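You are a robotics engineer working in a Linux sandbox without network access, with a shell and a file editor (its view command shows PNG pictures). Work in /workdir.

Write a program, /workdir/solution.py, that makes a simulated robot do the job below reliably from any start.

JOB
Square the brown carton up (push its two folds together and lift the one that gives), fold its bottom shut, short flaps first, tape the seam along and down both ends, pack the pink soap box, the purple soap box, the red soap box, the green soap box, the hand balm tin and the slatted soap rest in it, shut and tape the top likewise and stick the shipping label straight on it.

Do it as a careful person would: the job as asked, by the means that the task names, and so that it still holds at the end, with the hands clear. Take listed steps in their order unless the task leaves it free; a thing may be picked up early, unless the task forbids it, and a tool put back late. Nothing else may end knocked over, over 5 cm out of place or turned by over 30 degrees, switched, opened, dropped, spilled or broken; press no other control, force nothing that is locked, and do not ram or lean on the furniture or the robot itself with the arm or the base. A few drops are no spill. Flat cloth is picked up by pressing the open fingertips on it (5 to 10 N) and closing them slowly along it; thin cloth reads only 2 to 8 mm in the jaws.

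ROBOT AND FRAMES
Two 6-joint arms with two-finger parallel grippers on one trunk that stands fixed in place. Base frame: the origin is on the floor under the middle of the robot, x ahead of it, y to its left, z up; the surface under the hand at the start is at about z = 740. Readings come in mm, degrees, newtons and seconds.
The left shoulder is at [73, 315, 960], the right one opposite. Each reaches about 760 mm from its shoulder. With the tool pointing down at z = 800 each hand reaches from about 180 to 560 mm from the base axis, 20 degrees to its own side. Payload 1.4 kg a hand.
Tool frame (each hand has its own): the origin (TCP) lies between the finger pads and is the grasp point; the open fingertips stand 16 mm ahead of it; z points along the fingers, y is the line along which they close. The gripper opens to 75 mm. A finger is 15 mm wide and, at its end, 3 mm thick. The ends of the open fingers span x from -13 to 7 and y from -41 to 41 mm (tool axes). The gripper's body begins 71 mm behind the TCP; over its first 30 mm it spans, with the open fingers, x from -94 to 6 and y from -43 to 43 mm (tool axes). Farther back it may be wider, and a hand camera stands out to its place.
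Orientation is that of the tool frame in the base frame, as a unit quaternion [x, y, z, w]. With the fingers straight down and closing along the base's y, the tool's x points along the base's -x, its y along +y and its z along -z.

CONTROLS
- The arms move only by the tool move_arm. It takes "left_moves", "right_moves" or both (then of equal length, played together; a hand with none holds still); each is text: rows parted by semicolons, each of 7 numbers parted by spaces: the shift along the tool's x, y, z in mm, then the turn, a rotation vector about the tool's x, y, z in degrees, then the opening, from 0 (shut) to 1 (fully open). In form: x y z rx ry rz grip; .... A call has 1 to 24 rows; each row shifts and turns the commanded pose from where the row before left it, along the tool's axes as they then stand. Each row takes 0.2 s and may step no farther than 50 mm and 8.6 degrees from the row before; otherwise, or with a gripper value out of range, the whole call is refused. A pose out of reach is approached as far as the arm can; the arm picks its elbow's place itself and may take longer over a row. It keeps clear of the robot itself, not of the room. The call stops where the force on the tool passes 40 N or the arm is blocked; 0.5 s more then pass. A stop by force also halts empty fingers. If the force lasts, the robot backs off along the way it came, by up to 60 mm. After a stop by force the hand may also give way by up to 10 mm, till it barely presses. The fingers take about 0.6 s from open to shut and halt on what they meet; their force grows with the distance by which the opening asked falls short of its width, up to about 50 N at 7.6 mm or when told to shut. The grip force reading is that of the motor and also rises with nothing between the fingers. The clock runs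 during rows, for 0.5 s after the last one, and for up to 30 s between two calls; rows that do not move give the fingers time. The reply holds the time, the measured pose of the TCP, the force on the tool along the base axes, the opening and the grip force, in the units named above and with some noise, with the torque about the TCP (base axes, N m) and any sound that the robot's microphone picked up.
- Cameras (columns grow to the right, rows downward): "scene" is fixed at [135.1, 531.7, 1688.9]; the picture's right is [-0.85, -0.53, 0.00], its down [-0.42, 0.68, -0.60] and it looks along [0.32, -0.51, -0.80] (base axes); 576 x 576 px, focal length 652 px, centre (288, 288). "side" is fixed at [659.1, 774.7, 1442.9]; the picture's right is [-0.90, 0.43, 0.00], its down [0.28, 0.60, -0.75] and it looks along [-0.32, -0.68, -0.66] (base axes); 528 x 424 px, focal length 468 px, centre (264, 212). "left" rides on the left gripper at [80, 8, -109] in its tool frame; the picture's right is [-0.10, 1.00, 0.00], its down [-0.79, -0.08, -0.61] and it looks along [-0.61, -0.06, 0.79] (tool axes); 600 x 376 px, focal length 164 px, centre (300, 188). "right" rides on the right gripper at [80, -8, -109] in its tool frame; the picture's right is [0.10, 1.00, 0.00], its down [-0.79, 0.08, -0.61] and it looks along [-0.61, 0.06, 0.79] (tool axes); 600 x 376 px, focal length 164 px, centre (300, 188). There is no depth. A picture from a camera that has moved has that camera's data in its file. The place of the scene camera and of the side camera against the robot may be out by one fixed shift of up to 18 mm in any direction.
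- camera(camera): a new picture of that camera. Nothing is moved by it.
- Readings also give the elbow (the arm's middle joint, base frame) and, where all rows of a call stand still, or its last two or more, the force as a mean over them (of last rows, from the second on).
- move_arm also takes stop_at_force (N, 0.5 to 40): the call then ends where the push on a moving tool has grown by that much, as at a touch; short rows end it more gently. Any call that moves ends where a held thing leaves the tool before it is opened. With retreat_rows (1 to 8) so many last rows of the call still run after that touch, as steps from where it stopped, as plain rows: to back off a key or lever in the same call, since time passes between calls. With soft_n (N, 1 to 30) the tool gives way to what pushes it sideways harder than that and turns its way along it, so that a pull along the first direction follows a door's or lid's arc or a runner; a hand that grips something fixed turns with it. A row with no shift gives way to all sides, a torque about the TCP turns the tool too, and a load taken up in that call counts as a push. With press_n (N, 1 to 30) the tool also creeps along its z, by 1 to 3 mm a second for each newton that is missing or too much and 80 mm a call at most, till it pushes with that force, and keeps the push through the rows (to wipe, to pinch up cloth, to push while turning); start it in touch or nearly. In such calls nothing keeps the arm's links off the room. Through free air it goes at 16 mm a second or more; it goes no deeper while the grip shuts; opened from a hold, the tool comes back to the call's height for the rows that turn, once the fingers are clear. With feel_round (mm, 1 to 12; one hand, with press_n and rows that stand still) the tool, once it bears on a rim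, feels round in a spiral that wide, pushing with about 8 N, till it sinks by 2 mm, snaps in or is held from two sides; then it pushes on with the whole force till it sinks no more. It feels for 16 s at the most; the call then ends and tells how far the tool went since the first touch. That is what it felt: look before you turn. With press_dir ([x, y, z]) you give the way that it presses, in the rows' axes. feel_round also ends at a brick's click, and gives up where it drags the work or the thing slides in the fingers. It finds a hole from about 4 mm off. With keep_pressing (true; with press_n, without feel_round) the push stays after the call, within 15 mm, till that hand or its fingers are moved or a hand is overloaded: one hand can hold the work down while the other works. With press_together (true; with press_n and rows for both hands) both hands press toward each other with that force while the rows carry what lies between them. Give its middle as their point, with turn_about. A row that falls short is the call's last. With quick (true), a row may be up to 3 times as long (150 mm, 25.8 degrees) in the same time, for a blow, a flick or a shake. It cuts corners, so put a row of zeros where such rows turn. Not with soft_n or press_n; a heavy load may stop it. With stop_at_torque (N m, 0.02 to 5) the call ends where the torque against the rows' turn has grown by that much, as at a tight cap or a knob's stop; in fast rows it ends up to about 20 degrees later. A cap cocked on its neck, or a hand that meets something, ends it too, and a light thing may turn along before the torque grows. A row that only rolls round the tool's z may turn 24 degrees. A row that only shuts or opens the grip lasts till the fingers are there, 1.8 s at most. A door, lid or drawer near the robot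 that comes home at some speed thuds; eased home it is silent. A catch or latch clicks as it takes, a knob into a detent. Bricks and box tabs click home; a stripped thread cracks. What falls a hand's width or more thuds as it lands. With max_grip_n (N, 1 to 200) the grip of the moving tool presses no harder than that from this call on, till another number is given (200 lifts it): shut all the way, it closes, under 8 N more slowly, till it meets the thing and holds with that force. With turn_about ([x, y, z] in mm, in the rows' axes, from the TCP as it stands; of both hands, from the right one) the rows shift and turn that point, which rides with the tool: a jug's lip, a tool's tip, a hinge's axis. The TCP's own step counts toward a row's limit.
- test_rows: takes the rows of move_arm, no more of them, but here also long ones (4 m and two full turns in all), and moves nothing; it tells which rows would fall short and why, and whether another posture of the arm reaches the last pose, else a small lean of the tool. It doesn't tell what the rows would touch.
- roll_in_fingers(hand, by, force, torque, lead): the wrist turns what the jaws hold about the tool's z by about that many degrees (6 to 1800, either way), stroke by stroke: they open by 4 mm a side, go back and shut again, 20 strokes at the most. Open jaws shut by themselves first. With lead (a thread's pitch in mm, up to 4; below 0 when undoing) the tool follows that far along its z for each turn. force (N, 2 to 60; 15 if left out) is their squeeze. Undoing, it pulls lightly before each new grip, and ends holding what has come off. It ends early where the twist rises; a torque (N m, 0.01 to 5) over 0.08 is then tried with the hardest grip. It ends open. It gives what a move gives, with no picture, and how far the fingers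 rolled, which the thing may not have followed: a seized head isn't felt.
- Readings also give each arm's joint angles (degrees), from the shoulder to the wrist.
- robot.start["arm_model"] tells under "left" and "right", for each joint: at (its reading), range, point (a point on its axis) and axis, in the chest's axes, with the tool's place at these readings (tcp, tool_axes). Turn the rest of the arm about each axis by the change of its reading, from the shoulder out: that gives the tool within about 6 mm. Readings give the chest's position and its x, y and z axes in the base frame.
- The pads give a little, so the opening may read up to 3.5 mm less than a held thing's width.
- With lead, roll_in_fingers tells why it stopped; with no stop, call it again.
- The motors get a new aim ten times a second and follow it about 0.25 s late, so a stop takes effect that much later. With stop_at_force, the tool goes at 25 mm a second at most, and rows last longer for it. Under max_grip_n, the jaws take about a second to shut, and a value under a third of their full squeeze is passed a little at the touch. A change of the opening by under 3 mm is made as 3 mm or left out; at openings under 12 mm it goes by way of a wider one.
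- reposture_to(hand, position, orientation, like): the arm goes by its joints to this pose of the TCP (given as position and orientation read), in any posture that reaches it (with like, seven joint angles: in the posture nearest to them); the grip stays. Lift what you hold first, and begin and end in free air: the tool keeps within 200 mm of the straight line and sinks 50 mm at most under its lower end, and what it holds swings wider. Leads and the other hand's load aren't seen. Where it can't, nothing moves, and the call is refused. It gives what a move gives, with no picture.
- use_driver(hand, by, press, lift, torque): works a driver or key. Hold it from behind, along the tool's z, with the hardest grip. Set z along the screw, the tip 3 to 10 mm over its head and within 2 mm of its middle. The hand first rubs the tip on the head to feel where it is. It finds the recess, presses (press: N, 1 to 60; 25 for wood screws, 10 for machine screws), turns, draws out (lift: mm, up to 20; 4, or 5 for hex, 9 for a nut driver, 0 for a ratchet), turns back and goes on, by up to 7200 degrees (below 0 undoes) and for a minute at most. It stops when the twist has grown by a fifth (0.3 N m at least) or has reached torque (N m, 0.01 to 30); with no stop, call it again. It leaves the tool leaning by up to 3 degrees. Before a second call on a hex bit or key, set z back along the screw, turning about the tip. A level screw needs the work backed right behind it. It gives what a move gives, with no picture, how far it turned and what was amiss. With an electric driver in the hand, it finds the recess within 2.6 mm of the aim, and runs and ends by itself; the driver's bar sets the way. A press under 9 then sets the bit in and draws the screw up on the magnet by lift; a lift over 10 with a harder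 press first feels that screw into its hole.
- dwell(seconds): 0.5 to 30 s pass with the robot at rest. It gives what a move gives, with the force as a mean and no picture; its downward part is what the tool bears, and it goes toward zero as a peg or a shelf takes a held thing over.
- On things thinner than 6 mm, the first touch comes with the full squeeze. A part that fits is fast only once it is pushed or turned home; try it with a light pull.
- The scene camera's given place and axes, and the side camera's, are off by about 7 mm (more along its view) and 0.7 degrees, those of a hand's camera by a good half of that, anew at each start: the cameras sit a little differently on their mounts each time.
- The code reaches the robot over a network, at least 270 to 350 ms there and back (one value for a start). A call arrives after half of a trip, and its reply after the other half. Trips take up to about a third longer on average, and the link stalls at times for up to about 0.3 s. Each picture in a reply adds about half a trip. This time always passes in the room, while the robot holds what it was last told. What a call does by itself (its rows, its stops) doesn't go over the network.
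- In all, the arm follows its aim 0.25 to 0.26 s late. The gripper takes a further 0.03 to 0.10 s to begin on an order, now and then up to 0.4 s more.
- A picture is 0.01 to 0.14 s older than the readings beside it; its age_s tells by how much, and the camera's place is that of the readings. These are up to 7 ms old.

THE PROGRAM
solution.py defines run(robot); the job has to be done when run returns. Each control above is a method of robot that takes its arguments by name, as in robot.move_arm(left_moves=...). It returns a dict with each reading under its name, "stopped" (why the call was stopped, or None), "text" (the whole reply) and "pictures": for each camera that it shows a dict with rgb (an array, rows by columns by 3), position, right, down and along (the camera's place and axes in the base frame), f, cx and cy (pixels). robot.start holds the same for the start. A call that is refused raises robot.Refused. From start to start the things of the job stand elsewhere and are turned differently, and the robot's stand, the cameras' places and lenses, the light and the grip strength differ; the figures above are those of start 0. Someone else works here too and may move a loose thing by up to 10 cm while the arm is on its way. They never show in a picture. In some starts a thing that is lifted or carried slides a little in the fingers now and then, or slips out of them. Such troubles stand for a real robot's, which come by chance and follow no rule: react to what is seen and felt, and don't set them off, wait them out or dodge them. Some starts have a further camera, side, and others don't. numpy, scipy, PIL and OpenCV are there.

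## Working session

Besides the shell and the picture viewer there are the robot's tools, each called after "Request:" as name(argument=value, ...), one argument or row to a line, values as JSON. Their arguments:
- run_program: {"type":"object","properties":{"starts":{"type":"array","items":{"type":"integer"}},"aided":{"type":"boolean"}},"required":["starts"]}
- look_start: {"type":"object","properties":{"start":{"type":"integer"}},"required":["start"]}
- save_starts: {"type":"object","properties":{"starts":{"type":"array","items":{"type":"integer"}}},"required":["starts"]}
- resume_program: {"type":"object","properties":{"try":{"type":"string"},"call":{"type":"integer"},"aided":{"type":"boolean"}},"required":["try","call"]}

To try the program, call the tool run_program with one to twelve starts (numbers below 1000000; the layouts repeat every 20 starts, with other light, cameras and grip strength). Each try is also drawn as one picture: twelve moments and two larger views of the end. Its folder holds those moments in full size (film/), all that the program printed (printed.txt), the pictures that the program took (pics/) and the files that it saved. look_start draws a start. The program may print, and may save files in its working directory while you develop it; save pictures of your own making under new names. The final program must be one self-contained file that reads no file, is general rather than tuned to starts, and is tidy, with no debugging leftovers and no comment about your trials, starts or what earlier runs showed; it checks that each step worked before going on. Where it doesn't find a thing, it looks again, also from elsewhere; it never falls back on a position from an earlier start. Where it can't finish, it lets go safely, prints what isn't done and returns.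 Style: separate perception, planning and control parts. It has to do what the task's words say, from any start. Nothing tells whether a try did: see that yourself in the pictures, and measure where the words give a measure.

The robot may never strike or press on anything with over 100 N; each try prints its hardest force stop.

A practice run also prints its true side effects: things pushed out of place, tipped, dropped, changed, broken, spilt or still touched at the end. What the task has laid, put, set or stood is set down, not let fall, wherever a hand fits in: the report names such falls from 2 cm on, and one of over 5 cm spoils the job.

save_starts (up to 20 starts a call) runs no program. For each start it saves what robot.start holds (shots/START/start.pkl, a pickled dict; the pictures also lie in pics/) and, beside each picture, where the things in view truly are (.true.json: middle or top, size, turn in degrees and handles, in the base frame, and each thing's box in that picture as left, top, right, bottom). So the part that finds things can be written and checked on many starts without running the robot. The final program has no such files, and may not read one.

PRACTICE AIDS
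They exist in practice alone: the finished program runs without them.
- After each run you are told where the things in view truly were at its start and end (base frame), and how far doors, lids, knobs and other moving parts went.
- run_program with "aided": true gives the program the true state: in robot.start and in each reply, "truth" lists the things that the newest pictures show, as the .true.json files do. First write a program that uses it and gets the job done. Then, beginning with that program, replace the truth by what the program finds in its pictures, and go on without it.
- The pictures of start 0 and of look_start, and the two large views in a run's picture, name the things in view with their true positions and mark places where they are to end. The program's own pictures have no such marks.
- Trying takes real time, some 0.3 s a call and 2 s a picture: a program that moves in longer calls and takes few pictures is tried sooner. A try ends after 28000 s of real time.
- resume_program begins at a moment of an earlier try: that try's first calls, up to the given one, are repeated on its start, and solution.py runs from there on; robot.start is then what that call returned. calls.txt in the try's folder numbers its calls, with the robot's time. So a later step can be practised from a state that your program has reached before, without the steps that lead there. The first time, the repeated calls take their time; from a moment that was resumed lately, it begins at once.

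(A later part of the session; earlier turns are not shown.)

```bash
cd /workdir && cat src/d_vision.py src/e_find.py src/f_plan.py
```

```text
# --------------------------------------------------------------------------------------
# Perception: pictures
# --------------------------------------------------------------------------------------
# How stuff looks once the table is made grey: hue and its range, then the limits of saturation and of brightness
LOOKS = {"card": (35, 16, 0.2, 0.72, 0.25, 9), "wood": (32, 16, 0.38, 1.1, 0.1, 0.95),
         "slats": (32, 14, 0.4, 0.9, 0.62, 9), "tape": (34, 12, 0.66, 1.1, 0.3, 9),
         "pink": (345, 22, 0.14, 0.58, 0.5, 9), "red": (0, 18, 0.55, 1.1, 0.25, 9),
         "purple": (268, 30, 0.17, 1.1, 0.2, 9), "green": (130, 40, 0.16, 1.1, 0.2, 9),
         "white": (0, 360, -1, 0.2, 0.95, 9), "dark": (0, 360, -1, 1.1, -1, 0.36),
         "table": (0, 360, -1, 0.12, 0.45, 1.35)}


def likeness(hsv, stuff):
    """From 0 to 1: how much these colours look like the stuff."""
    hue, hue_range, least_sat, most_sat, least_value, most_value = LOOKS[stuff]
    h, s, v = np.moveaxis(hsv, -1, 0)
    room = ((hue_range - np.abs(wrap(h - hue))) / 8, (s - least_sat) / 0.1, (most_sat - s) / 0.1,
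            (v - least_value) / 0.15, (most_value - v) / 0.15)
    return np.clip(functools.reduce(np.minimum, room) + 0.5, 0, 1)


def sample(image, pixels, outside=None):
    grid = pixels.astype(np.float32).reshape(len(pixels), -1, 2)
    border = cv2.BORDER_REPLICATE if outside is None else cv2.BORDER_CONSTANT
    values = cv2.remap(image, grid, None, cv2.INTER_LINEAR, borderMode=border, borderValue=outside or 0)
    return values.reshape(*pixels.shape[:-1], *image.shape[2:])


def camera_pose(picture):
    axes = np.c_[picture["right"], picture["down"], picture["along"]]
    return Pose(picture["position"], Rotation.from_matrix(axes).as_matrix())


class View:
    """A hand camera's picture, with the posture it was taken in and the parts that the robot hides."""

    def __init__(self, picture, arm, opening, other_arm, grey=None):
        self.hand, self.opening, self.other_arm = arm.hand, opening, other_arm
        self.rgb = cv2.GaussianBlur(picture["rgb"], (0, 0), 0.6)
        self.focal, self.centre = picture["f"], vec(picture["cx"], picture["cy"]) - 0.5
        self.joints = joints_for(arm.hand, camera_pose(picture) @ arm.given_mount.inv())
        self.set_arm(arm)
        self.grey = self._table_colour() if grey is None else grey

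    def set_arm(self, arm):
        self.tool = arm.at(self.joints)
        self.camera = self.tool @ arm.mount
        self.hidden = np.zeros(self.rgb.shape[:2], np.uint8)
        parts = [list(itertools.product((-94, 8), (-48, 48), (-62, -125)))]
        for side in (1, -1):
            inner = side * self.opening / 2
            finger = ((7, 4, 17), (-13, 4, 17), (8, 12, -20), (8, 29, -50), (8, 29, -65), (-94, 29, -55))
            parts.append([(x, inner + side * y, z) for x, out, z in finger for y in (0, out)])
        for corners in parts:
            cv2.fillConvexPoly(self.hidden, cv2.convexHull(np.int32(self.project(self.tool.apply(corners)))), 1)
        for *centre, radius in self.other_arm:
            depth = self.depth(vec(*centre))
            if depth > 30:
                size = 1.2 * radius * self.focal * np.linalg.norm(centre - self.camera.p) / depth ** 2
                cv2.circle(self.hidden, tuple(np.int32(self.project(vec(*centre)))), int(min(size, 200)), 1, -1)
        self.hidden = cv2.dilate(self.hidden, np.ones((9, 9), np.uint8))

    def depth(self, points):
        return (points - self.camera.p) @ self.camera.R[:, 2]

    def project(self, points):
        local = (points - self.camera.p) @ self.camera.R
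        return local[..., :2] / np.maximum(local[..., 2:], 1) * self.focal + self.centre

    def rays(self, pixels):
        return np.c_[(pixels - self.centre) / self.focal, np.ones(len(pixels))] @ self.camera.R.T

    def shows(self, pixels):
        return sample(self.hidden, pixels, outside=1) == 0

    def colours(self, pixels=None):
        """Hue, saturation and brightness against the table's, at these pixels or all over."""
        rgb = self.rgb if pixels is None else sample(self.rgb, pixels)
        return cv2.cvtColor((rgb / self.grey).astype(np.float32), cv2.COLOR_RGB2HSV)

    def _table_colour(self):
        """The table is the bluest of what fills much of the view down."""
        spots = np.stack(np.meshgrid(np.arange(300, 560, 4.0), np.arange(-450, 450, 4.0), [TABLE]), -1)[:, :, 0]
        pixels = self.project(spots)
        rgb = sample(self.rgb, pixels)[self.shows(pixels)].astype(float) + 1
        rgb = rgb[rgb.min(axis=1) > 50]
        warmth = rgb[:, :2].sum(axis=1) / rgb[:, 2]
        low, high = np.percentile(warmth, (8, 35))
        return np.median(rgb[(warmth >= low) & (warmth <= high)], axis=0)


# --------------------------------------------------------------------------------------
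# Perception: fitting solids to pictures
# --------------------------------------------------------------------------------------
def rim_points(solid, eye, spacing):
    """Points on a solid's outline as seen from eye, the edges' directions, and ways out of the solid (all local)."""
    half = solid.size / 2
    if solid.drum:
        angles = np.linspace(0, 2 * np.pi, max(8, int(2 * np.pi * half[0] / spacing)), endpoint=False)
        out = np.c_[np.cos(angles), np.sin(angles), 0 * angles]
        near_side = out @ eye > half[0]
        height = np.where(near_side, -1, 1) * np.sign(eye[2]) * half[2]
        return out * half[0] + np.outer(height, Z), np.cross(Z, out), out + np.outer(np.sign(height), Z)
    points, ways, outs = [], [], []
    for a, (j, k) in enumerate(((1, 2), (2, 0), (0, 1))):
        for sj, sk in itertools.product((1, -1), repeat=2):
            if solid.size[a] >= 10 and (eye[j] * sj > half[j]) != (eye[k] * sk > half[k]):
                count = max(2, int(solid.size[a] / spacing))
                out = np.zeros((count, 3))
                out[:, j], out[:, k] = sj, sk
                edge = out * half
                edge[:, a] = ((np.arange(count) + 0.5) / count - 0.5) * (solid.size[a] - 4)
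                points.append(edge)
                ways.append(np.tile(np.eye(3)[a], (count, 1)))
                outs.append(out)
    return [np.vstack(part) if part else np.zeros((0, 3)) for part in (points, ways, outs)]


def outline(view, solids, others, spacing=4.0):
    """Where the view should show the solids' borders against other stuff:
    the points, the outward normals in the picture, and the numbers of their solids."""
    parts = []
    for i, solid in enumerate(solids):
        if solid.stuff:
            eye = solid.pose.inv().apply(view.camera.p)
            points, ways, outs = rim_points(solid, eye, spacing * max(100, np.linalg.norm(eye)) / view.focal)
            R = solid.pose.R.T
            parts.append(np.c_[solid.pose.apply(points), ways @ R, outs @ R, np.full(len(points), i)])
    rows = np.vstack(parts)
    if len(rows):
        rows = rows[(view.depth(rows[:, :3]) > 25) & view.shows(view.project(rows[:, :3]))]
    if not len(rows):
        return np.zeros((0, 3)), np.zeros((0, 2)), np.zeros(0, int)
    points, pixels = rows[:, :3], view.project(rows[:, :3])
    normals = (view.project(points + rows[:, 3:6]) - pixels)[:, ::-1] * (1, -1)
    normals *= np.sign(((view.project(points + rows[:, 6:9]) - pixels) * normals).sum(axis=1))[:, None]
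    normals /= np.linalg.norm(normals, axis=1)[:, None] + 1e-9
    everything, owners = Solids(solids + others), rows[:, 9].astype(int)
    stuffs = np.array([solid.stuff or "" for solid in solids + others] + [""])
    beyond = everything.hits(view.camera.p, view.rays(pixels + 1.5 * normals))
    behind = stuffs[np.where(np.isfinite(beyond.min(axis=0)), beyond.argmin(axis=0), -1)]
    before = everything.hits(view.camera.p, points - view.camera.p)
    before[owners, np.arange(len(owners))] = np.inf
    keep = (before.min(axis=0) > 0.985) & (behind != stuffs[owners])
    return points[keep], normals[keep], owners[keep]


def match_edges(view, pixels, normals, stuffs, reach):
    """How far along each normal the stuff truly ends, and how plainly (0 to 1)."""
    steps = np.arange(-reach - 2, reach + 2.01, 0.5)
    line = pixels[:, None] + steps[None, :, None] * normals[:, None]
    lab = cv2.cvtColor(sample(view.rgb, line).astype(np.float32) / 255, cv2.COLOR_RGB2Lab) * (0.6, 1, 1)
    change = np.linalg.norm(lab[:, 5:-3] - lab[:, 3:-5], axis=2) * view.shows(line[:, 4:-4])
    hsv, like = view.colours(line), np.zeros(line.shape[:2])
    for stuff in set(stuffs):
        like[stuffs == stuff] = likeness(hsv[stuffs == stuff], stuff)
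    inside, outside = np.maximum(like[:, :-8], like[:, 2:-6]), like[:, 8:]
    steps, rows = steps[4:-4], np.arange(len(pixels))
    merit = change * (0.1 + inside) * (1.3 - outside) * np.exp(-0.5 * (steps / reach) ** 2)
    best = np.clip(merit.argmax(axis=1), 1, len(steps) - 2)
    for _ in range(2):
        rise = np.sign(change[rows, best + 1] - change[rows, best - 1]).astype(int)
        best = np.clip(best + rise * (change[rows, best + rise] > change[rows, best]), 1, len(steps) - 2)
    a, b, c = (change[rows, best + i] for i in (-1, 0, 1))
    between = np.clip(0.5 * (a - c) / np.minimum(a - 2 * b + c, -1e-6), -1, 1)
    return steps[best] + 0.5 * between, np.clip(b / 4, 0, 1) * np.clip(0.2 + inside[rows, best], 0, 1)


def twists(poses, moved):
    """The small motions (turn in radians, shift at the origin) that take poses to moved."""
    turn = Rotation.from_matrix([b.R @ a.R.T for a, b in zip(poses, moved)]).as_rotvec()
    shift = np.array([b.p - a.p for a, b in zip(poses, moved)])
    return np.c_[turn, shift - np.cross(turn, [a.p for a in poses])]


class Fit:
    """Adjusts a model's numbers till its outline lies on the views' edges.
    model(numbers) gives the views' camera poses and the solids; spread says how far each number may be off."""

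    EDGE_NOISE = 2.0  # pixels, as neighbouring points err alike
    CAMERA_PLAY = vec(0.002, 0.002, 0.002, 0.6, 0.6, 0.6)  # radians and mm

    def __init__(self, views, model, usual, spread, others, reaches, start=None, play=1.0):
        self.views, self.model, self.others = views, model, others
        usual, spread = np.array(usual, float), np.array(spread, float)
        count = len(usual)
        scale = np.r_[spread, np.tile(self.CAMERA_PLAY * play, len(views))]
        off = np.zeros(len(scale))
        off[:count] = 0 if start is None else (start - usual) / spread
        cameras, solids = model(usual + spread * off[:count])
        poses = cameras + [solid.pose for solid in solids]
        motions = []
        for change in np.diag(spread) * 0.01:
            cameras, solids = model(usual + spread * off[:count] + change)
            motions.append(twists(poses, cameras + [solid.pose for solid in solids]) * 100)
        self.motions = np.stack(motions, axis=2)
        for reach in reaches:
            slopes, misses, plain = self._measure(usual + spread * off[:count], off * scale, reach, scale)
            step = np.zeros(len(off))
            for softness in (reach / 2, reach / 3, reach / 4, reach / 5):
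                weights = plain / (1 + ((misses - slopes @ step) / max(softness, 0.6)) ** 2) / self.EDGE_NOISE ** 2
                normal = slopes.T @ (slopes * weights[:, None]) + np.eye(len(off))
                step = np.linalg.solve(normal, slopes.T @ (weights * misses) - off)
            off += step
        self.numbers = usual + spread * off[:count]
        self.doubt = spread * np.sqrt(np.diag(np.linalg.inv(normal))[:count])
        self.agrees = (np.abs(misses - slopes @ step) < 1.2) & (plain > 0.5)
        self.share = self.agrees.sum() / max(len(self.agrees), 15)

    def _measure(self, numbers, values, reach, scale):
        (cameras, solids), count = self.model(numbers), len(numbers)
        stuffs = np.array([solid.stuff or "" for solid in solids])
        slopes, misses, plain, self.marks = [np.zeros((0, len(values)))], [[]], [[]], []
        for i, (view, camera) in enumerate(zip(self.views, cameras)):
            own = slice(count + 6 * i, count + 6 * i + 6)
            kept, view.camera = view.camera, Pose(camera.p + values[own][3:],
                                                  from_rotvec(np.degrees(values[own][:3])) @ camera.R)
            points, normals, owners = outline(view, solids, self.others)
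            if len(points):
                pixels = view.project(points)
                miss, how = match_edges(view, pixels, normals, stuffs[owners], reach)
                across = np.c_[normals * view.focal, -((pixels - view.centre) * normals).sum(axis=1)]
                pull = across @ view.camera.R.T / view.depth(points)[:, None]
                slope = np.zeros((len(points), len(values)))
                motion = self.motions[len(cameras) + owners] - self.motions[i]
                slope[:, :count] = np.einsum("ni,nik->nk", np.c_[np.cross(points, pull), pull], motion)
                slope[:, own] = -np.c_[np.cross(points - view.camera.p, pull), pull] * scale[own]
                slopes.append(slope)
                misses.append(miss)
                plain.append(how)
                self.marks.append((i, pixels, owners))
            view.camera = kept
        return np.vstack(slopes), np.concatenate(misses), np.concatenate(plain)


def nudged(pose, numbers):
    """The pose shifted by (x, y) and turned about the upright by the third number."""
    return Pose(pose.p + (*numbers[:2], 0), rot(Z, numbers[2]) @ pose.R)


def search(views, shape, guess, span, turns, step, taken=()):
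    """Tries a shape at places round the guess, but not inside the solids of taken. Gives the best pose,
    and by how much its stuff lies more inside its outline than outside (0 to 1)."""
    line = np.arange(-span, span + 0.1, step)
    shifts = np.stack(np.meshgrid(line, line, [0.0]), axis=-1).reshape(-1, 3)
    scores, counts = np.zeros((2, len(turns), len(shifts)))
    stuffs = np.array([solid.stuff or "" for solid in shape(guess)])
    for view in views:
        hsv = view.colours()
        maps = {stuff: np.where(view.hidden, np.nan, cv2.GaussianBlur(likeness(hsv, stuff), (0, 0), 1)).astype(np.float32)
                for stuff in set(stuffs) - {""}}
        mask, view.hidden = view.hidden, np.zeros_like(view.hidden)
        for i, turn in enumerate(turns):
            points, normals, owners = outline(view, shape(nudged(guess, (0, 0, turn))), [], 2.5 * step)
            for stuff, like in maps.items():
                own = stuffs[owners] == stuff
                if own.any():
                    pixels = view.project(points[own] + shifts[:, None])
                    aside = normals[own] * np.maximum(0.8 * step * view.focal / view.depth(points[own]), 1.5)[:, None]
                    contrast = sample(like, pixels - aside, np.nan) - sample(like, pixels + aside, np.nan)
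                    scores[i] += np.nansum(contrast, axis=1)
                    counts[i] += 0.35 * own.sum() + 0.65 * np.isfinite(contrast).sum(axis=1)
        view.hidden = mask
    scores /= np.maximum(counts, 6)
    if taken:
        scores[:, Solids(taken).gaps(np.c_[guess.p + 15 * Z + shifts, np.full(len(shifts), 12)]) < 0] = -1
    i, j = np.unravel_index(scores.argmax(), scores.shape)
    return nudged(guess, (*shifts[j, :2], turns[i])), scores[i, j]


# --------------------------------------------------------------------------------------
# Perception: finding the things and the arms' errors
# --------------------------------------------------------------------------------------
FINE, PULL_IN = (5, 3, 2, 2), (10, 6, 4, 3, 2, 2)  # pixels searched for an edge, round by round
NEARBY, PLAIN = 45, 0.78


def calibrate(arms, views, poses, others, reaches):
    """Fits the arms' errors and the things' places to all views at once, and sets the views right."""
    count = len(Arm.SPREAD)

    def unpack(numbers):
        fitted = {hand: Arm(hand, arms[hand].given_mount, numbers[i * count:(i + 1) * count])
                  for i, hand in enumerate(HANDS)}
        return fitted, dict(zip(poses, map(nudged, poses.values(), numbers[2 * count:].reshape(-1, 3))))

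    def model(numbers):
        fitted, places = unpack(numbers)
        return ([fitted[view.hand].at(view.joints) @ fitted[view.hand].mount for view in views],
                [solid for name, place in places.items() for solid in SHAPES[name](place)])

    spread = np.r_[Arm.SPREAD, Arm.SPREAD, np.tile((40, 40, 8), len(poses))]
    start = np.r_[arms["left"].errors, arms["right"].errors, np.zeros(3 * len(poses))]
    fit = Fit(views, model, 0 * spread, spread, others, reaches, start)
    arms, poses = unpack(fit.numbers)
    for view in views:
        view.set_arm(arms[view.hand])
    return arms, poses, fit


def settle(views, shape, guess, others, reaches=FINE, more=(), more_spread=()):
    """Fits shape(pose, *more numbers) to the views from a near guess. Gives the pose and the fit."""
    cameras = [view.camera for view in views]
    fit = Fit(views, lambda numbers: (cameras, shape(nudged(guess, numbers), *numbers[3:])),
              (0, 0, 0, *more), (25, 25, 12, *more_spread), others, reaches)
    return nudged(guess, fit.numbers), fit


def nearest_views(views, point, count):
    def cost(view):
        seen = view.depth(point) > 50 and view.shows(view.project(point)[None])[0]
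        ray = point - view.camera.p
        return np.linalg.norm(ray) ** 2 / max(-ray[2], 1) + (0 if seen else 1e4)

    return sorted(views, key=cost)[:count]


def find(views, shape, guess, span, turns, others, step=4.0, reaches=FINE, more=((),), more_spread=(), taken=()):
    """Fits shape(pose, *more numbers) at the guess and, unless it plainly lies there, at the best place of a search.
    Gives the pose, the further numbers, and how well the outline agrees (0 to 1)."""
    def fitted(start, numbers):
        pose, fit = settle(views, shape, start, others, reaches, numbers, more_spread)
        return pose, fit.numbers[3:], fit.share

    found = [fitted(guess, more[0])] if span <= NEARBY else []
    if not found or found[0][2] < PLAIN:
        searched = [(*search(views, lambda pose: shape(pose, *numbers), guess, span, list(turns), step, taken), numbers)
                    for numbers in more]
        start, contrast, numbers = max(searched, key=lambda result: result[1])
        pose, numbers, share = fitted(start, numbers)
        found.append((pose, numbers, min(share, 2.5 * contrast)))
    return max(found, key=lambda result: result[2])


def find_sheets(views, others):
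    """The sheets of paper that lean at the back of the bench, as one slab for each strip of the table."""
    xs, slabs = np.arange(480, 800, 4.0), []
    for middle in range(-420, 421, 70):
        spots = np.array([(x, middle + y, TABLE) for x in xs for y in (-24, -8, 8, 24)])
        shades = []
        for view in views:
            pixels = view.project(spots)
            seen = view.shows(pixels) & (view.depth(spots) > 50)
            for near in (0 * X, -25 * X, 25 * Y, -25 * Y):
                seen &= Solids(others).hits(view.camera.p, spots + near - view.camera.p).min(axis=0) > 1
            shades.append(np.ma.array(view.colours(pixels[:, None])[:, 0, 2], mask=~seen).reshape(len(xs), -1))
        shades = np.ma.hstack(shades)
        rises = shades[4:] - shades[:-4]
        rise = np.ma.median(rises, axis=1).filled(0) * (rises.count(axis=1) >= 10)
        if rise.max() > 0.12:
            foot = xs[np.argmax(rise > max(0.12, 0.5 * rise.max())) + 2]
            slabs.append(Solid(Pose((foot, middle, TABLE), rot(Y, SHEET_LEAN)) @ Pose((50, 0, 160)), (100, 180, 320)))
    return slabs


def find_thing(views, room, name, guess, span, turns, step=4.0):
    """Finds a thing of known shape, puts it into the room, and tells how sure that is (0 to 1)."""
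    pose, _, sure = find(nearest_views(views, guess.p, 4), SHAPES[name], guess, span, turns,
                         room.without("table", name), step)
    room.put(name, pose)
    return sure


def find_item(views, room, name, guess, span):
    """One of the goods, on whatever bears it at the place where it is found, and how sure that is."""
    others = room.without("table", name)
    taken = [solid for each in GOODS if each != name for solid in room.solids.get(each, ())]
    turns = [0] if "tin" in name else range(-min(span // 2, 90), min(span // 2, 90) + 1, 6)
    pose, _, sure = find(views, SHAPES[name], guess, span, turns, others, taken=taken)
    floor = room.floor_under(pose.p, name)
    if abs(floor - pose.p[2]) > 4:
        ray = pose.p - views[0].camera.p
        pose, _, sure = find(views, SHAPES[name], pose.shifted(ray * (floor - pose.p[2]) / ray[2]), 24, turns, others)
    return pose, sure


def map_bench(views, arms, room):
    """Finds the arms' errors and the things on the bench. Tells how sure the least sure finding is."""
    others = room.without("table")
    guess = search(views[:1], lying_carton, upright((370, 50, TABLE), 0), 160, range(-20, 21, 4), 8)[0]
    fitted, poses, _ = calibrate(arms, views[:1], {"carton": guess}, others, (24, 16, 10, 6))
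    fitted, poses, fit = calibrate(fitted, views, poses, others, (24, 16, 10, 6, 4, 3, 2))
    arms.update(fitted)
    room.put("carton", poses["carton"])
    sure = [fit.share,
            find_thing(views, room, "feeder", upright((470, -440, TABLE + BOARD + FEEDER_HEIGHT), 0), 200, range(-24, 25, 6), 6)]
    beside = upright((*room.poses["feeder"].p[:2], TABLE), room.poses["feeder"].yaw)
    sure += [find_thing(views, room, "gun", beside @ Pose((-120, 130, BOARD + GUN_HALF)), 130, range(-18, 19, 3)),
             find_thing(views, room, "tool board", beside @ Pose((-35, 62, 0)), 60, range(-6, 7, 3)),
             find_thing(views, room, "goods board", upright((420, 350, TABLE), 0), 190, range(-90, 90, 3), 6)]
    room.solids["goods"] = resting((315, 155, SOAP[2]), None)(room.poses["goods board"].shifted(Z * BOARD))
    room.solids["sheets"] = find_sheets(views, room.without("table"))
    room.solids["wall"] = wall_solids(room.poses["tool board"])
    return sure


def find_lying(views, guess, shears, span, others):
    """The carton on a long wall, opened to about one of these angles: its place, its angle, and how sure that is."""
    place, (shear,), sure = find(views, lying_carton, guess, span, range(-span // 5, span // 5 + 1, 4), others, 5,
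                                 PULL_IN, [(shear,) for shear in shears], (8,))
    return place, shear, sure


def find_standing(views, expected, span, others):
    """The standing carton with its upper flaps and its walls as they are, and how sure that is."""
    place, (shear, *flaps), sure = find(views, lambda place, shear, *flaps: expected.at(place, flaps, shear).solids(),
                                        expected.place, span, range(-span // 3, span // 3 + 1, 5), others, 5, PULL_IN,
                                        [(expected.shear, *expected.flaps)], (3, 10, 10, 10, 10))
    return expected.at(place, flaps, shear), sure


# --------------------------------------------------------------------------------------
# Planning: ways through the room
# --------------------------------------------------------------------------------------
def route(arm, start, goal, opening, obstacles, other_arm, held=(), room_wanted=22.0):
    """Poses from start to goal that keep the arm and what it holds (balls in the tool frame) clear,
    and by how many mm the best way found falls short of that."""

    def gap(q):
        pose = arm.at(q)
        if arm.margin(pose) < -1:
            return -99.0
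        balls = np.vstack([arm_balls(arm.hand, pose, opening), placed(pose, held)])
        return min(obstacles.gap(balls), ball_gap(balls, other_arm) - 15)

    q0, q1 = arm.joints(start), arm.joints(goal)
    if q0 is None or q1 is None:
        return [goal], 0.0
    gap0, gap1 = gap(q0), gap(q1)
    chance = np.random.default_rng(0)
    best, least = None, np.inf
    for trial in range(400):
        spread = vec(12, 14, 14, 14, 8, 8) * min(1.8, 0.4 + trial / 40)
        parts = np.sort(chance.uniform(0, 1, 0 if trial == 0 else 1 if trial < 80 else 2))
        vias = [np.clip(q0 + (q1 - q0) * t + chance.normal(size=6) * spread, JOINT_LOW + 5, JOINT_HIGH - 5)
                for t in parts]
        knots = [q0, *vias, q1]
        way = np.vstack([np.linspace(a, b, int(np.abs((b - a) * (1.5, 1.5, 1, 1, 1, 0.7)).max() / 6) + 2)[1:]
                         for a, b in zip(knots, knots[1:])])
        short = 0.0
        for i in chance.permutation(len(way)):
            wanted = min(room_wanted, gap0 - 1 + 4 * (i + 1), gap1 - 1 + 4 * (len(way) - 1 - i))
            short = max(short, wanted - gap(way[i]))
            if short >= least:
                break
        if short < least:
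            best, least = way, short
        if least == 0:
            break
    return [arm.at(q) for q in best[:-1]] + [goal], least


def parked(hand):
    return tip_pose(vec(290, 350 * SIDE[hand], 1010), rot(Y, -12) @ DOWN)


def survey_poses(hand):
    """Views of the table from postures unlike enough to show all of an arm's errors."""
    postures = ((-24, -8, 100, 68, 0, -24), (-9, -9, 133, 22, 21, 42), (-3, 42, 75, 75, -43, 2),
                (-1, 7, 123, 79, -39, -81), (-57, -27, 160, -10, 6, -64), (-53, 22, 97, 68, 40, -37),
                (-61, 14, 110, 65, 25, 105))
    mirror = vec(SIDE[hand], 1, 1, 1, SIDE[hand], SIDE[hand])
    return [arm_chain(hand, mirror * posture)[0] for posture in postures]
```

```bash
cd /workdir && cat src/g_poses.py
```

```text
# --------------------------------------------------------------------------------------
# Planning: how the hands take and push things
# --------------------------------------------------------------------------------------
FINGER_GIVE = 0.25  # mm for each newton by which a fingertip bends away unread
SQUEEZE = 28.0
PUSH_TIP = vec(-3, 0, FINGERTIP)


class FoldPush:
    """A fingertip at each fold of the lying carton: the shut left fingers, and the open right hand's outer finger."""

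    OPENING = {"left": 0.0, "right": 50.0}
    TIP = {"left": vec(0, 0, FINGERTIP), "right": vec(7, -25, FINGERTIP)}

    def __init__(self, flat, along, tilt):
        self.place, self.tilt = flat @ Pose(along * X), tilt

    def left(self, y, z, force=0.0, lean=None):
        return self._pose("left", y - FINGER_GIVE * force, z, rot(X, -(lean or 20 + force / 3)), (0, -force, 0))

    def right(self, y, z, force=0.0, down=0.0):
        R = rot(X, 18) @ rot(Y, -np.interp(z, (60, 140), (self.tilt, 10)))
        return self._pose("right", y + FINGER_GIVE * force, z, R, (0, force, -down))

    def tip(self, hand, pose):
        return self.place.inv().apply(pose.apply(self.TIP[hand]))

    def shear(self, left, right):
        """How far the carton is open between the hands in these poses."""
        span = self.tip("left", left)[1] - self.tip("right", right)[1]
        return math.degrees(math.acos(np.clip((span - 2 * FOLD_LEFT) / 160, -1, 1)))

    def _pose(self, hand, y, z, R, push):
        point = self.place(0, y, z)
        return under_load(hand, tip_pose(point, self.place.R @ R @ DOWN, self.TIP[hand]), (self.place.R @ push, point))


def right_fold(shear, below):
    """(y, z) of a point just below the fold that swings up as the carton opens."""
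    return -2 - FOLD_LEFT - 160 * cos(shear), 160 * sin(shear) - below


def on_flat(flat, hand, z, push=(0, 0, 0)):
    """The shut fingers standing on the flat carton, toward this hand's fold."""
    point = flat(0, -80 + 125 * SIDE[hand], z)
    return under_load(hand, tip_pose(point, flat.R @ rot(Z, -20 * SIDE[hand]) @ DOWN, PUSH_TIP), (vec(*push), point))


def behind_flap(tube, gap, above=0.0):
    """The shut left fingers hanging behind the edge of the lying tube's upper flap."""
    return tip_pose(tube(-ON_FLAPS - 5 - gap, 0, 2 * HALF_WIDTH - 10 + above), tube.R @ rot(X, -12) @ rot(Z, -90) @ DOWN)


def tumble_poses(hand, tube, goal, pitch, skew, along):
    """A pinch on the lying tube's upper near flap that stands it up at goal: the tool's poses, step by step."""
    lying = Pose(Z * (HALF_WIDTH + CARD / 2))
    R = rot(Z, -SIDE[hand] * skew) @ rot(X, 90 * SIDE[hand]) @ TOOL_AT_ZERO
    hold = tip_pose(vec(-LONG_HINGE - 40, along, HALF_WIDTH), R)
    poses = [(tube @ lying @ hold).turned(tube.R @ rot(Y, pitch) @ tube.R.T, (tube @ lying)(-LONG_HINGE - 50, 0, HALF_WIDTH))]
    for tilt, lift in ((pitch + 4, 4), (30, 14), (45, 21), (60, 26), (75, 28), (92, 28), (92, 0)):
        height = ON_FLAPS * sin(tilt) + (HALF_WIDTH + CARD / 2) * abs(cos(min(tilt, 90))) + lift
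        poses.append(tube.toward(goal, min(1, (tilt - pitch) / (90 - pitch))) @ Pose(height * Z, rot(Y, tilt)) @ hold)
    return poses


def pinching(carton, which, angle, along, tilt, depth=35.0):
    """A pinch on a flap from its edge, this far along it, with the hand leaning toward that end."""
    flap = carton.flap(which, angle)
    return flap @ tip_pose(vec(0, along, FLAP - depth), rot(Z, -math.copysign(90, tilt)) @ rot(Y, -abs(tilt)) @ DOWN)


# The edge of a finger that can bear on a flap: the tip's two corners, then the hollow back up to the hand.
FINGER_EDGE = np.array([(7, 0, 16)] + [(np.interp(z, (-55, -52, -46, -36, -25, -12, 2, 16),
                                                  (-94, -76, -58, -41, -29, -21, -16, -13)), 0, z)
                                       for z in np.linspace(16, -55, 40)])
OVERBEND = 160.0  # a short flap bent this far springs back to about level
SHORT_OF, LONG_OF = {"left": LEFT, "right": RIGHT}, {"left": FAR, "right": NEAR}


def against(flap, R, radius, gap):
    """The tool pose, turned as R, whose fingers bear on the flap's outer face with their tips this far from the crease."""
    edge = (FINGER_EDGE - PUSH_TIP) @ R.T @ flap.R
    nearest = edge[edge[:, 2] + radius <= FLAP + 1, 0].min()
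    return tip_pose(flap(gap - nearest, 0, radius), R, PUSH_TIP)


def on_short_flap(carton, hand, angle, gap=0.0):
    """Over the full carton the left hand comes with the back of its fingers down, to go on to hold both flaps."""
    if carton.on_flaps:
        R = rot(X, -SIDE[hand] * np.interp(angle, (25, 80, 100, 160), (18, 38, 38, 15))) @ rot(Z, -SIDE[hand] * 90)
    elif hand == "left":
        R = rot(Y, -np.interp(angle, (30, 90), (25, 15))) @ rot(Z, 90) @ rot(Y, np.interp(angle, (20, 70), (30, 41)))
    else:
        R = rot(Z, 90) @ rot(Y, -np.interp(angle, (25, 90), (20, 50)))
    return against(carton.flap(SHORT_OF[hand], angle), carton.place.R @ R @ DOWN, np.interp(angle, (90, 130), (66, 58)), gap)


def on_long_flap(carton, hand, angle, gap=0.0):
    ahead = np.interp(angle, (20, 80), (20, 10)) if hand == "left" else 0
    lean = np.interp(angle, (30, 65), (29, 45))
    R = rot(Z, -90) @ rot(Y, -ahead) @ rot(X, -SIDE[hand] * lean) @ rot(Z, -SIDE[hand] * 90)
    return against(carton.flap(LONG_OF[hand], angle), carton.place.R @ R @ DOWN, np.interp(angle, (50, 85), (64, 57)), gap)


def across_short_flaps(carton, y, height, lean, pushes=(0, 0), x=-17.0):
    """The left fingers' backs as a bar: the tips at y on one short flap, the roots on the other."""
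    R = carton.place.R @ rot(Y, -12) @ rot(Z, 90) @ rot(Y, lean) @ DOWN
    tip, root = (carton.place(x, y + back, carton.short_hinge + height) for back in (0, 106))
    return under_load("left", tip_pose(tip, R, (-13, 0, FINGERTIP)), (-pushes[0] * Z, tip), (-pushes[1] * Z, root))


def far_flap_pinch(carton, angle):
    return pinching(carton, FAR, angle, -85, -52, 38)


def near_flap_pinch(carton, angle):
    return pinching(carton, NEAR, angle, -35, -30, 38)


def astride_seam(carton, height, push=0.0):
    """The left fingertips on both long flaps, toward the end where the tape arrives last."""
    point = carton.place(0, 55, carton.top + height)
    R = carton.place.R @ rot(X, -30) @ rot(Z, -90) @ DOWN
    return under_load("left", tip_pose(point, R, (7, 0, FINGERTIP)), (-push * Z, point))


def beside_seam(carton, height, push=0.0):
    """The left fingertips on one long flap, out of the gun's way."""
    point = carton.place(60, 30, carton.top + height)
    R = carton.place.R @ rot(Y, 35) @ rot(X, -10) @ rot(Z, -90) @ DOWN
    return under_load("left", tip_pose(point, R, (7, 0, FINGERTIP)), (-push * Z, point))


# The right hand's two holds on the gun's handle: the one that reaches it where it is kept, and the one for taping.
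CARRY_HOLD = Pose((20, 0, -4), DOWN)
TAPING_HOLD = Pose((45, 0, -4), rot(Y, -15) @ np.diag([1.0, -1, -1]))
GUN_BALLS = np.array([(-45, 0, 0, 18), (-15, 0, 0, 18), (232, -31, 0, 30), (205, -15, 0, 34), (130, 25, 0, 36)]
                     + [(*(ROLL[:2] + 34 * vec(cos(a), sin(a))), z, 20) for a in range(0, 360, 45) for z in (-9, 9)], float)


def with_gun(gun, hold, push=(0, 0, 0)):
    """What the right hand aims at to hold the gun in this pose, with the roller pushing."""
    return under_load("right", gun @ hold, (GUN_WEIGHT * Z, gun.apply(GUN_MASS_CENTRE)), (vec(*push), gun.apply(ROLLER)))


def gun_on(carton, y, height, tilt, x=0.0):
    """The gun head down, its roller across the seam at y and this high over the top, its handle tilted forward."""
    R = carton.place.R @ rot(X, -tilt) @ np.c_[-Z, -Y, -X]
    return Pose(carton.place(x, y, carton.top + height) - R @ ROLLER, R)


def clamping(hand, place, height, turn, gap=0.0, force=0.0):
    """A hand on its long wall of the carton, this high over place. The open right fingers turn the carton
    by turn about the shut left ones."""
    if hand == "right":
        R, tip = rot(X, turn - 50) @ rot(Y, 38) @ TOOL_AT_ZERO, (7, 0, FINGERTIP)
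    else:
        R, tip = rot(Z, 180) @ rot(X, 35) @ rot(Y, 45) @ TOOL_AT_ZERO @ rot(Z, -70), (7, 3, FINGERTIP)
    point = place(SIDE[hand] * (HALF_WIDTH + CARD / 2 + gap), 0, height)
    return under_load(hand, tip_pose(point, place.R @ R, tip), (-SIDE[hand] * force * place.R[:, 0], point))


def quarter_turn(hand, start, goal, heights, force):
    """A hand's poses as the clamped carton is lifted, rolled a quarter turn and set down at goal."""
    poses = [clamping(hand, start, heights[0] + lift, 0, force=force) for lift in (0, 25)]
    for part in np.linspace(0, 1, 9)[1:]:
        height = heights[0] * cos(90 * part) + heights[1] * sin(90 * part) + np.interp(part, (0, 0.2, 0.8, 1), (25, 38, 38, 22))
        poses.append(clamping(hand, start.toward(goal, part), height, 90 * part, force=force))
    return poses + [clamping(hand, goal, heights[1] + 1, 90, force=force)]


def beside_wall(carton, hand, gap, height):
    """The shut fingers at this hand's long wall, where a push turns the carton to the left."""
    point = carton.place(SIDE[hand] * (HALF_WIDTH + 12 + gap), 30 + 50 * SIDE[hand], height)
    return tip_pose(point, rot(Z, heading(point - arm_base(hand))) @ rot(Y, -18) @ DOWN, PUSH_TIP)


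PACKING_LEAN, STACK_AT, STACK_GRIP, ITEM_OPENING = 29.0, 47.0, 8.0, 72.0


def holding(name, turn, lean=PACKING_LEAN):
    """The left hand's hold on one of the goods, in that thing's frame."""
    tips = vec(STACK_GRIP * ("tin" not in name) * lean / PACKING_LEAN, 0, 3.5 + GOODS[name][2] / 5)
    return upright((0, 0, 0), turn) @ tip_pose(tips, rot(Y, -lean) @ DOWN)


def in_carton(carton, name, end, floor, above=0.0):
    """The left hand bringing a thing down onto the stack at this end, leaning away from the robot as it rises."""
    hold = upright((-3, end * (STACK_AT + STACK_GRIP * ("tin" in name)), floor + above), 90 * end) @ holding(name, 0)
    lean = np.interp(floor + above, (0, 40, 70, 195), (7, 3, 3, 20))
    return carton.place @ hold.turned(rot(Y, -lean), hold(0, 0, FINGERTIP))


def goods_balls(name):
    length, width, height = GOODS[name]
    return np.array([(x * (length - height) / 2, y * (width - height) / 2, height / 2, 0.6 * height)
                     for x in (-1, 0, 1) for y in (-1, 1)])


def label_pinch(label, tilt, skew, depth=11.0):
    """The right fingers over and under the label's free end."""
    R = rot(Y, tilt) @ rot(Z, skew) @ rot(X, 90) @ TOOL_AT_ZERO
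    return label @ tip_pose(vec(depth - LABEL_SIZE[0] / 2, 0, 0), R, PUSH_TIP)


def label_spot(carton, side):
    """The label's place on top of the carton: along the seam, its free end toward the right hand."""
    return carton.place @ upright((30 * side, 0, carton.top), -90)


def on_label(spot, x, y, height, push=0.0):
    point = spot(x, y, height)
    R = rot(Z, -60) @ rot(Y, -25) @ DOWN
    return under_load("left", tip_pose(point, R, (7, 0, FINGERTIP)), (-push * Z, point))


# --------------------------------------------------------------------------------------
# Planning: where on the bench to do each step
# --------------------------------------------------------------------------------------
class Planner:
    """Picks places and holds that leave the joints and the other things the most room.
    A move is (hand, pose, opening) and maybe the balls of what the hand holds."""

    def __init__(self, arms, room):
        self.arms, self.room = arms, room

    def ease(self, moves, obstacles, floor=-np.inf, sweep=()):
        """1 where there is ample room for all moves and for the balls of sweep, below 0 where there is none."""
        worst = min(1.0, obstacles.gap(sweep) / 15) if len(sweep) else 1.0
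        for hand, pose, opening, *held in moves:
            if worst <= floor:
                break
            worst = min(worst, self.arms[hand].margin(pose) / 12)
            if worst > floor:
                worst = min(worst, obstacles.gap(np.vstack([arm_balls(hand, pose, opening), placed(pose, held)])) / 20)
        return worst

    def best(self, options, moves, but=("carton",), cost=lambda option: 0.0, sweep=lambda option: ()):
        """The option whose ease is greatest once its cost is taken off, and that ease."""
        obstacles = self.room.obstacles("table", *but)
        chosen, merit = None, -np.inf
        for option in sorted(options, key=cost):
            if 1 - cost(option) <= merit:
                break
            rating = self.ease(moves(option), obstacles, merit + cost(option), sweep(option)) - cost(option)
            if rating > merit:
                chosen, merit = option, rating
        return chosen, merit + cost(chosen)

    def place(self, usual, span, turns, moves, sweep, step=15.0):
        """The easiest place near the usual one."""
        line = np.arange(-span, span + 0.1, step)
        options = [upright(usual.p + (x, y, 0), usual.yaw + turn) for x in line for y in line for turn in turns]
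        return self.best(options, moves, sweep=sweep, cost=lambda place: apart(place, usual) / 400)[0]

    def look_pose(self, hand, target, distance, elevation, other_arm):
        """A pose from which the hand's camera sees the target past the fingers, from its own side if it can."""
        def pose(option):
            bearing, rise, roll, farther = option
            facing = rot(Z, -SIDE[hand] * bearing) @ rot(Y, min(elevation + rise, 90) - 90)
            R = facing @ rot(Z, roll) @ rot(Y, 10) @ DOWN
            return Pose(target + facing @ Z * (distance + farther) - R @ self.arms[hand].mount.p, R)

        options = [option for option in itertools.product(range(-30, 121, 15), (-20, -10, 0, 10), (-30, 0, 30), (-40, 0, 60))
                   if ball_gap(placed(pose(option), (0, 0, -70, 110)), other_arm) > 20]
        option, _ = self.best(options, lambda o: [(hand, pose(o), 0)], but=(),
                              cost=lambda o: abs(o[0] - 45) / 200 + abs(o[1]) / 80 + abs(o[2]) / 300 + abs(o[3]) / 400)
        return pose(option)

    def fold_push(self, flat):
        option, ease = self.best(itertools.product(range(-36, 37, 12), (0, 10, 20, 28)),
                                 lambda o: fold_moves(FoldPush(flat, *o)),
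                                 cost=lambda o: abs(o[0]) / 200 + abs(o[1] - 15) / 150)
        return FoldPush(flat, *option), ease

    def opening_place(self, flat):
        """Where the flat carton is best opened: where it lies, if there is room at its folds and toward the robot."""
        def sweep(place):
            return placed(place, [(x, y, 5, 0) for x in (-ON_FLAPS, 0, ON_FLAPS) for y in (FOLD_LEFT, -80, FOLD_RIGHT)])

        if flat.p[0] > 352 and abs(flat.yaw) < 20 and self.fold_push(flat)[1] > 0.1:
            return flat
        options = [upright((x, y, TABLE), yaw) for x in (368, 385, 400) for y in range(-60, 181, 10) for yaw in range(-9, 7, 3)]
        return self.best(options, lambda place: fold_moves(FoldPush(place, 0, 10)), sweep=sweep,
                         cost=lambda place: apart(place, flat) / 500)[0]

    def tumble(self, tube, goal):
        """The hand and its poses for standing the tube up, and their ease."""
        def poses(option):
            way = tumble_poses(option[0], tube, goal, *option[1:])
            return [way[0] @ Pose(-55 * Z), *way, way[-1] @ Pose(-80 * Z)]

        options = itertools.product(HANDS, (6, 12, 18, 24), (20, 30, 40), (-20, 0, 20))
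        option, ease = self.best(options, lambda o: ((o[0], pose, 40) for pose in poses(o)),
                                 cost=lambda o: o[1] / 60 + abs(o[3]) / 200)
        return option[0], poses(option), ease

    def taping_place(self, carton):
        return self.place(upright((415, -25, TABLE), 65), 75, range(-15, 16, 5),
                          lambda place: taping_moves(carton.at(place)), footprint)

    def folding_place(self, carton):
        return self.place(upright((375, 0, TABLE), -12 if carton.on_flaps else -24), 75, range(-18, 25, 6),
                          lambda place: folding_moves(carton.at(place)), footprint)

    def regrasp_place(self):
        """Where on its board the gun can be laid for the hand to change its hold, out of the carton's way."""
        board = self.room.poses["tool board"]
        options = [upright(board(x, y, BOARD + GUN_HALF), yaw) @ Pose(-ROLL)
                   for x in range(-120, 121, 15) for y in range(-84, 85, 14) for yaw in range(-125, -54, 10)]

        def moves(gun):
            return (("right", (gun @ hold).shifted(up * Z), 65) for up in (0, 110) for hold in (TAPING_HOLD, CARRY_HOLD))

        return self.best(options, moves, but=("gun", "tool board"),
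                         sweep=lambda gun: np.vstack([placed(gun.shifted(up * Z), GUN_BALLS) for up in (0, 40)]),
                         cost=lambda gun: max(0, gun(-57, 0, 0)[1] + 260) / 200 + abs(gun.yaw + 90) / 200)

    def turning_place(self, start, heights):
        """Where the clamped carton is set down after a quarter turn."""
        def moves(place):
            for turn, height in ((0, heights[0]), (45, 200), (90, heights[1])):
                for hand in HANDS:
                    yield hand, clamping(hand, place, height, turn), 65 * (hand == "right")
                    yield hand, clamping(hand, place, height + 60, turn, 50), 65 * (hand == "right")

        return self.place(upright((400, 0, TABLE), 75), 75, range(-15, 16, 5), moves, footprint)

    def pick(self, name, leans=(PACKING_LEAN,)):
        """The left hand's hold on one of the goods where it lies, and its ease."""
        place = self.room.poses[name]
        turns = range(0, 360, 15) if "tin" in name else (0, 180)
        return self.best([holding(name, turn, lean) for turn in turns for lean in leans],
                         lambda hold: over_item(place @ hold), but=(name, "goods board"),
                         cost=lambda hold: abs(wrap((place @ hold).yaw - 170)) / 1000)

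    def relay_place(self, name, hold):
        """A free place on the table for a thing in this hold, from where it can be taken as packing needs."""
        turn = 180 * (abs(wrap(hold.yaw - 180)) > 90) if "tin" not in name else hold.yaw - 180
        options = [upright((x, y, TABLE), yaw - turn) for x in range(300, 541, 30) for y in range(150, 601, 30)
                   for yaw in range(-60, 61, 20)]
        return self.best(options, lambda place: (*over_item(place @ hold), *over_item(place @ holding(name, turn))),
                         but=(name,), sweep=lambda place: placed(place, goods_balls(name)),
                         cost=lambda place: np.linalg.norm(place.p - self.room.poses[name].p) / 1000)[0]

    def labelling(self, carton):
        """How the carton is to be turned, on which side of the seam the label goes, and the pinch's tilt and skew."""
        def moves(option):
            yaw, side, tilt, skew = option
            turned = carton.at(upright(carton.place.p, yaw))
            spot = label_spot(turned, side)
            for label, depth in ((self.room.poses["feeder"], 11), (self.room.poses["feeder"], -25), (spot, 11),
                                 (spot.shifted(50 * Z), -70)):
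                yield "right", label_pinch(label, tilt, skew, depth), 20
            yield "left", on_label(spot, 35, 0, 0), 0
            for hand in HANDS:
                yield hand, beside_wall(turned, hand, 10, turned.top - 25), 0

        options = itertools.product(range(120, 161, 5), (-1, 1), (25, 30, 35), (0, 8, 16))
        return self.best(options, moves, but=("carton", "feeder"),
                         cost=lambda o: abs(o[0] - carton.place.yaw) / 300 + (o[2] - 25) / 100 + o[3] / 100)


def sidestep(flat):
    """How far the carton is pushed to the right as it opens, to bring it to the middle of the bench."""
    return float(np.clip(flat.p[1], 50, 130))


def footprint(place, radius=143.0):
    """Balls round all that the standing carton may sweep as it turns."""
    return np.array([(*(place.p + (radius * cos(a), radius * sin(a), 3)), 0) for a in range(0, 360, 20)])


def over_item(grasp):
    return [("left", grasp.shifted(up * Z), ITEM_OPENING) for up in (0, 60)]


def fold_moves(push):
    yield "right", push.right(FOLD_RIGHT - 9, 0), 50
    yield "right", push.right(FOLD_RIGHT, 5, SQUEEZE), 50
    yield "left", push.left(FOLD_LEFT + 9, 0, lean=8), 0
    yield "left", push.left(FOLD_LEFT - 12, 0), 0
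    yield "right", push.right(*right_fold(92, 10)).shifted(-sidestep(push.place) * Y), 50


def folding_moves(carton):
    yield "right", far_flap_pinch(carton, 60), 0
    for hand in HANDS:
        for angle, gap in ((0, 40), (45, -10), (92, -5), (OVERBEND if carton.on_flaps else 92, -5)):
            yield hand, on_short_flap(carton, hand, angle, gap), 20
    yield "right", far_flap_pinch(carton, 0) @ Pose(-50 * Z), 45
    yield "right", far_flap_pinch(carton, 0), 45
    yield "left", near_flap_pinch(carton, 0) @ Pose(-50 * Z), 45
    yield "left", near_flap_pinch(carton, 0), 45
    if not carton.on_flaps:
        yield "left", across_short_flaps(carton, -50, 0, 38, (4, 4)), 0
        for end, above in itertools.product((1, -1), (0, 70, 205)):
            yield "left", in_carton(carton, "pink soap box", end, 7, above), 66


def taping_moves(carton):
    held = placed(TAPING_HOLD.inv(), GUN_BALLS)
    for y, height, tilt in ((-145, -42, 0), (-122, 18, 0), (115, -46, 46), (78, 14, 42), (150, -45, 25)):
        yield "right", with_gun(gun_on(carton, y, height, tilt), TAPING_HOLD), HANDLE_WIDTH, *held
    for angle in (0, 35):
        yield "left", near_flap_pinch(carton, angle), 0
    for hand in HANDS:
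        for angle, gap in ((15, 40), (55, -10), (94, -5)):
            yield hand, on_long_flap(carton, hand, angle, gap), 50
    yield "left", astride_seam(carton, 60), 68
    yield "left", astride_seam(carton, 0, 24), 35
    yield "left", beside_seam(carton, 0, 22), 0
```

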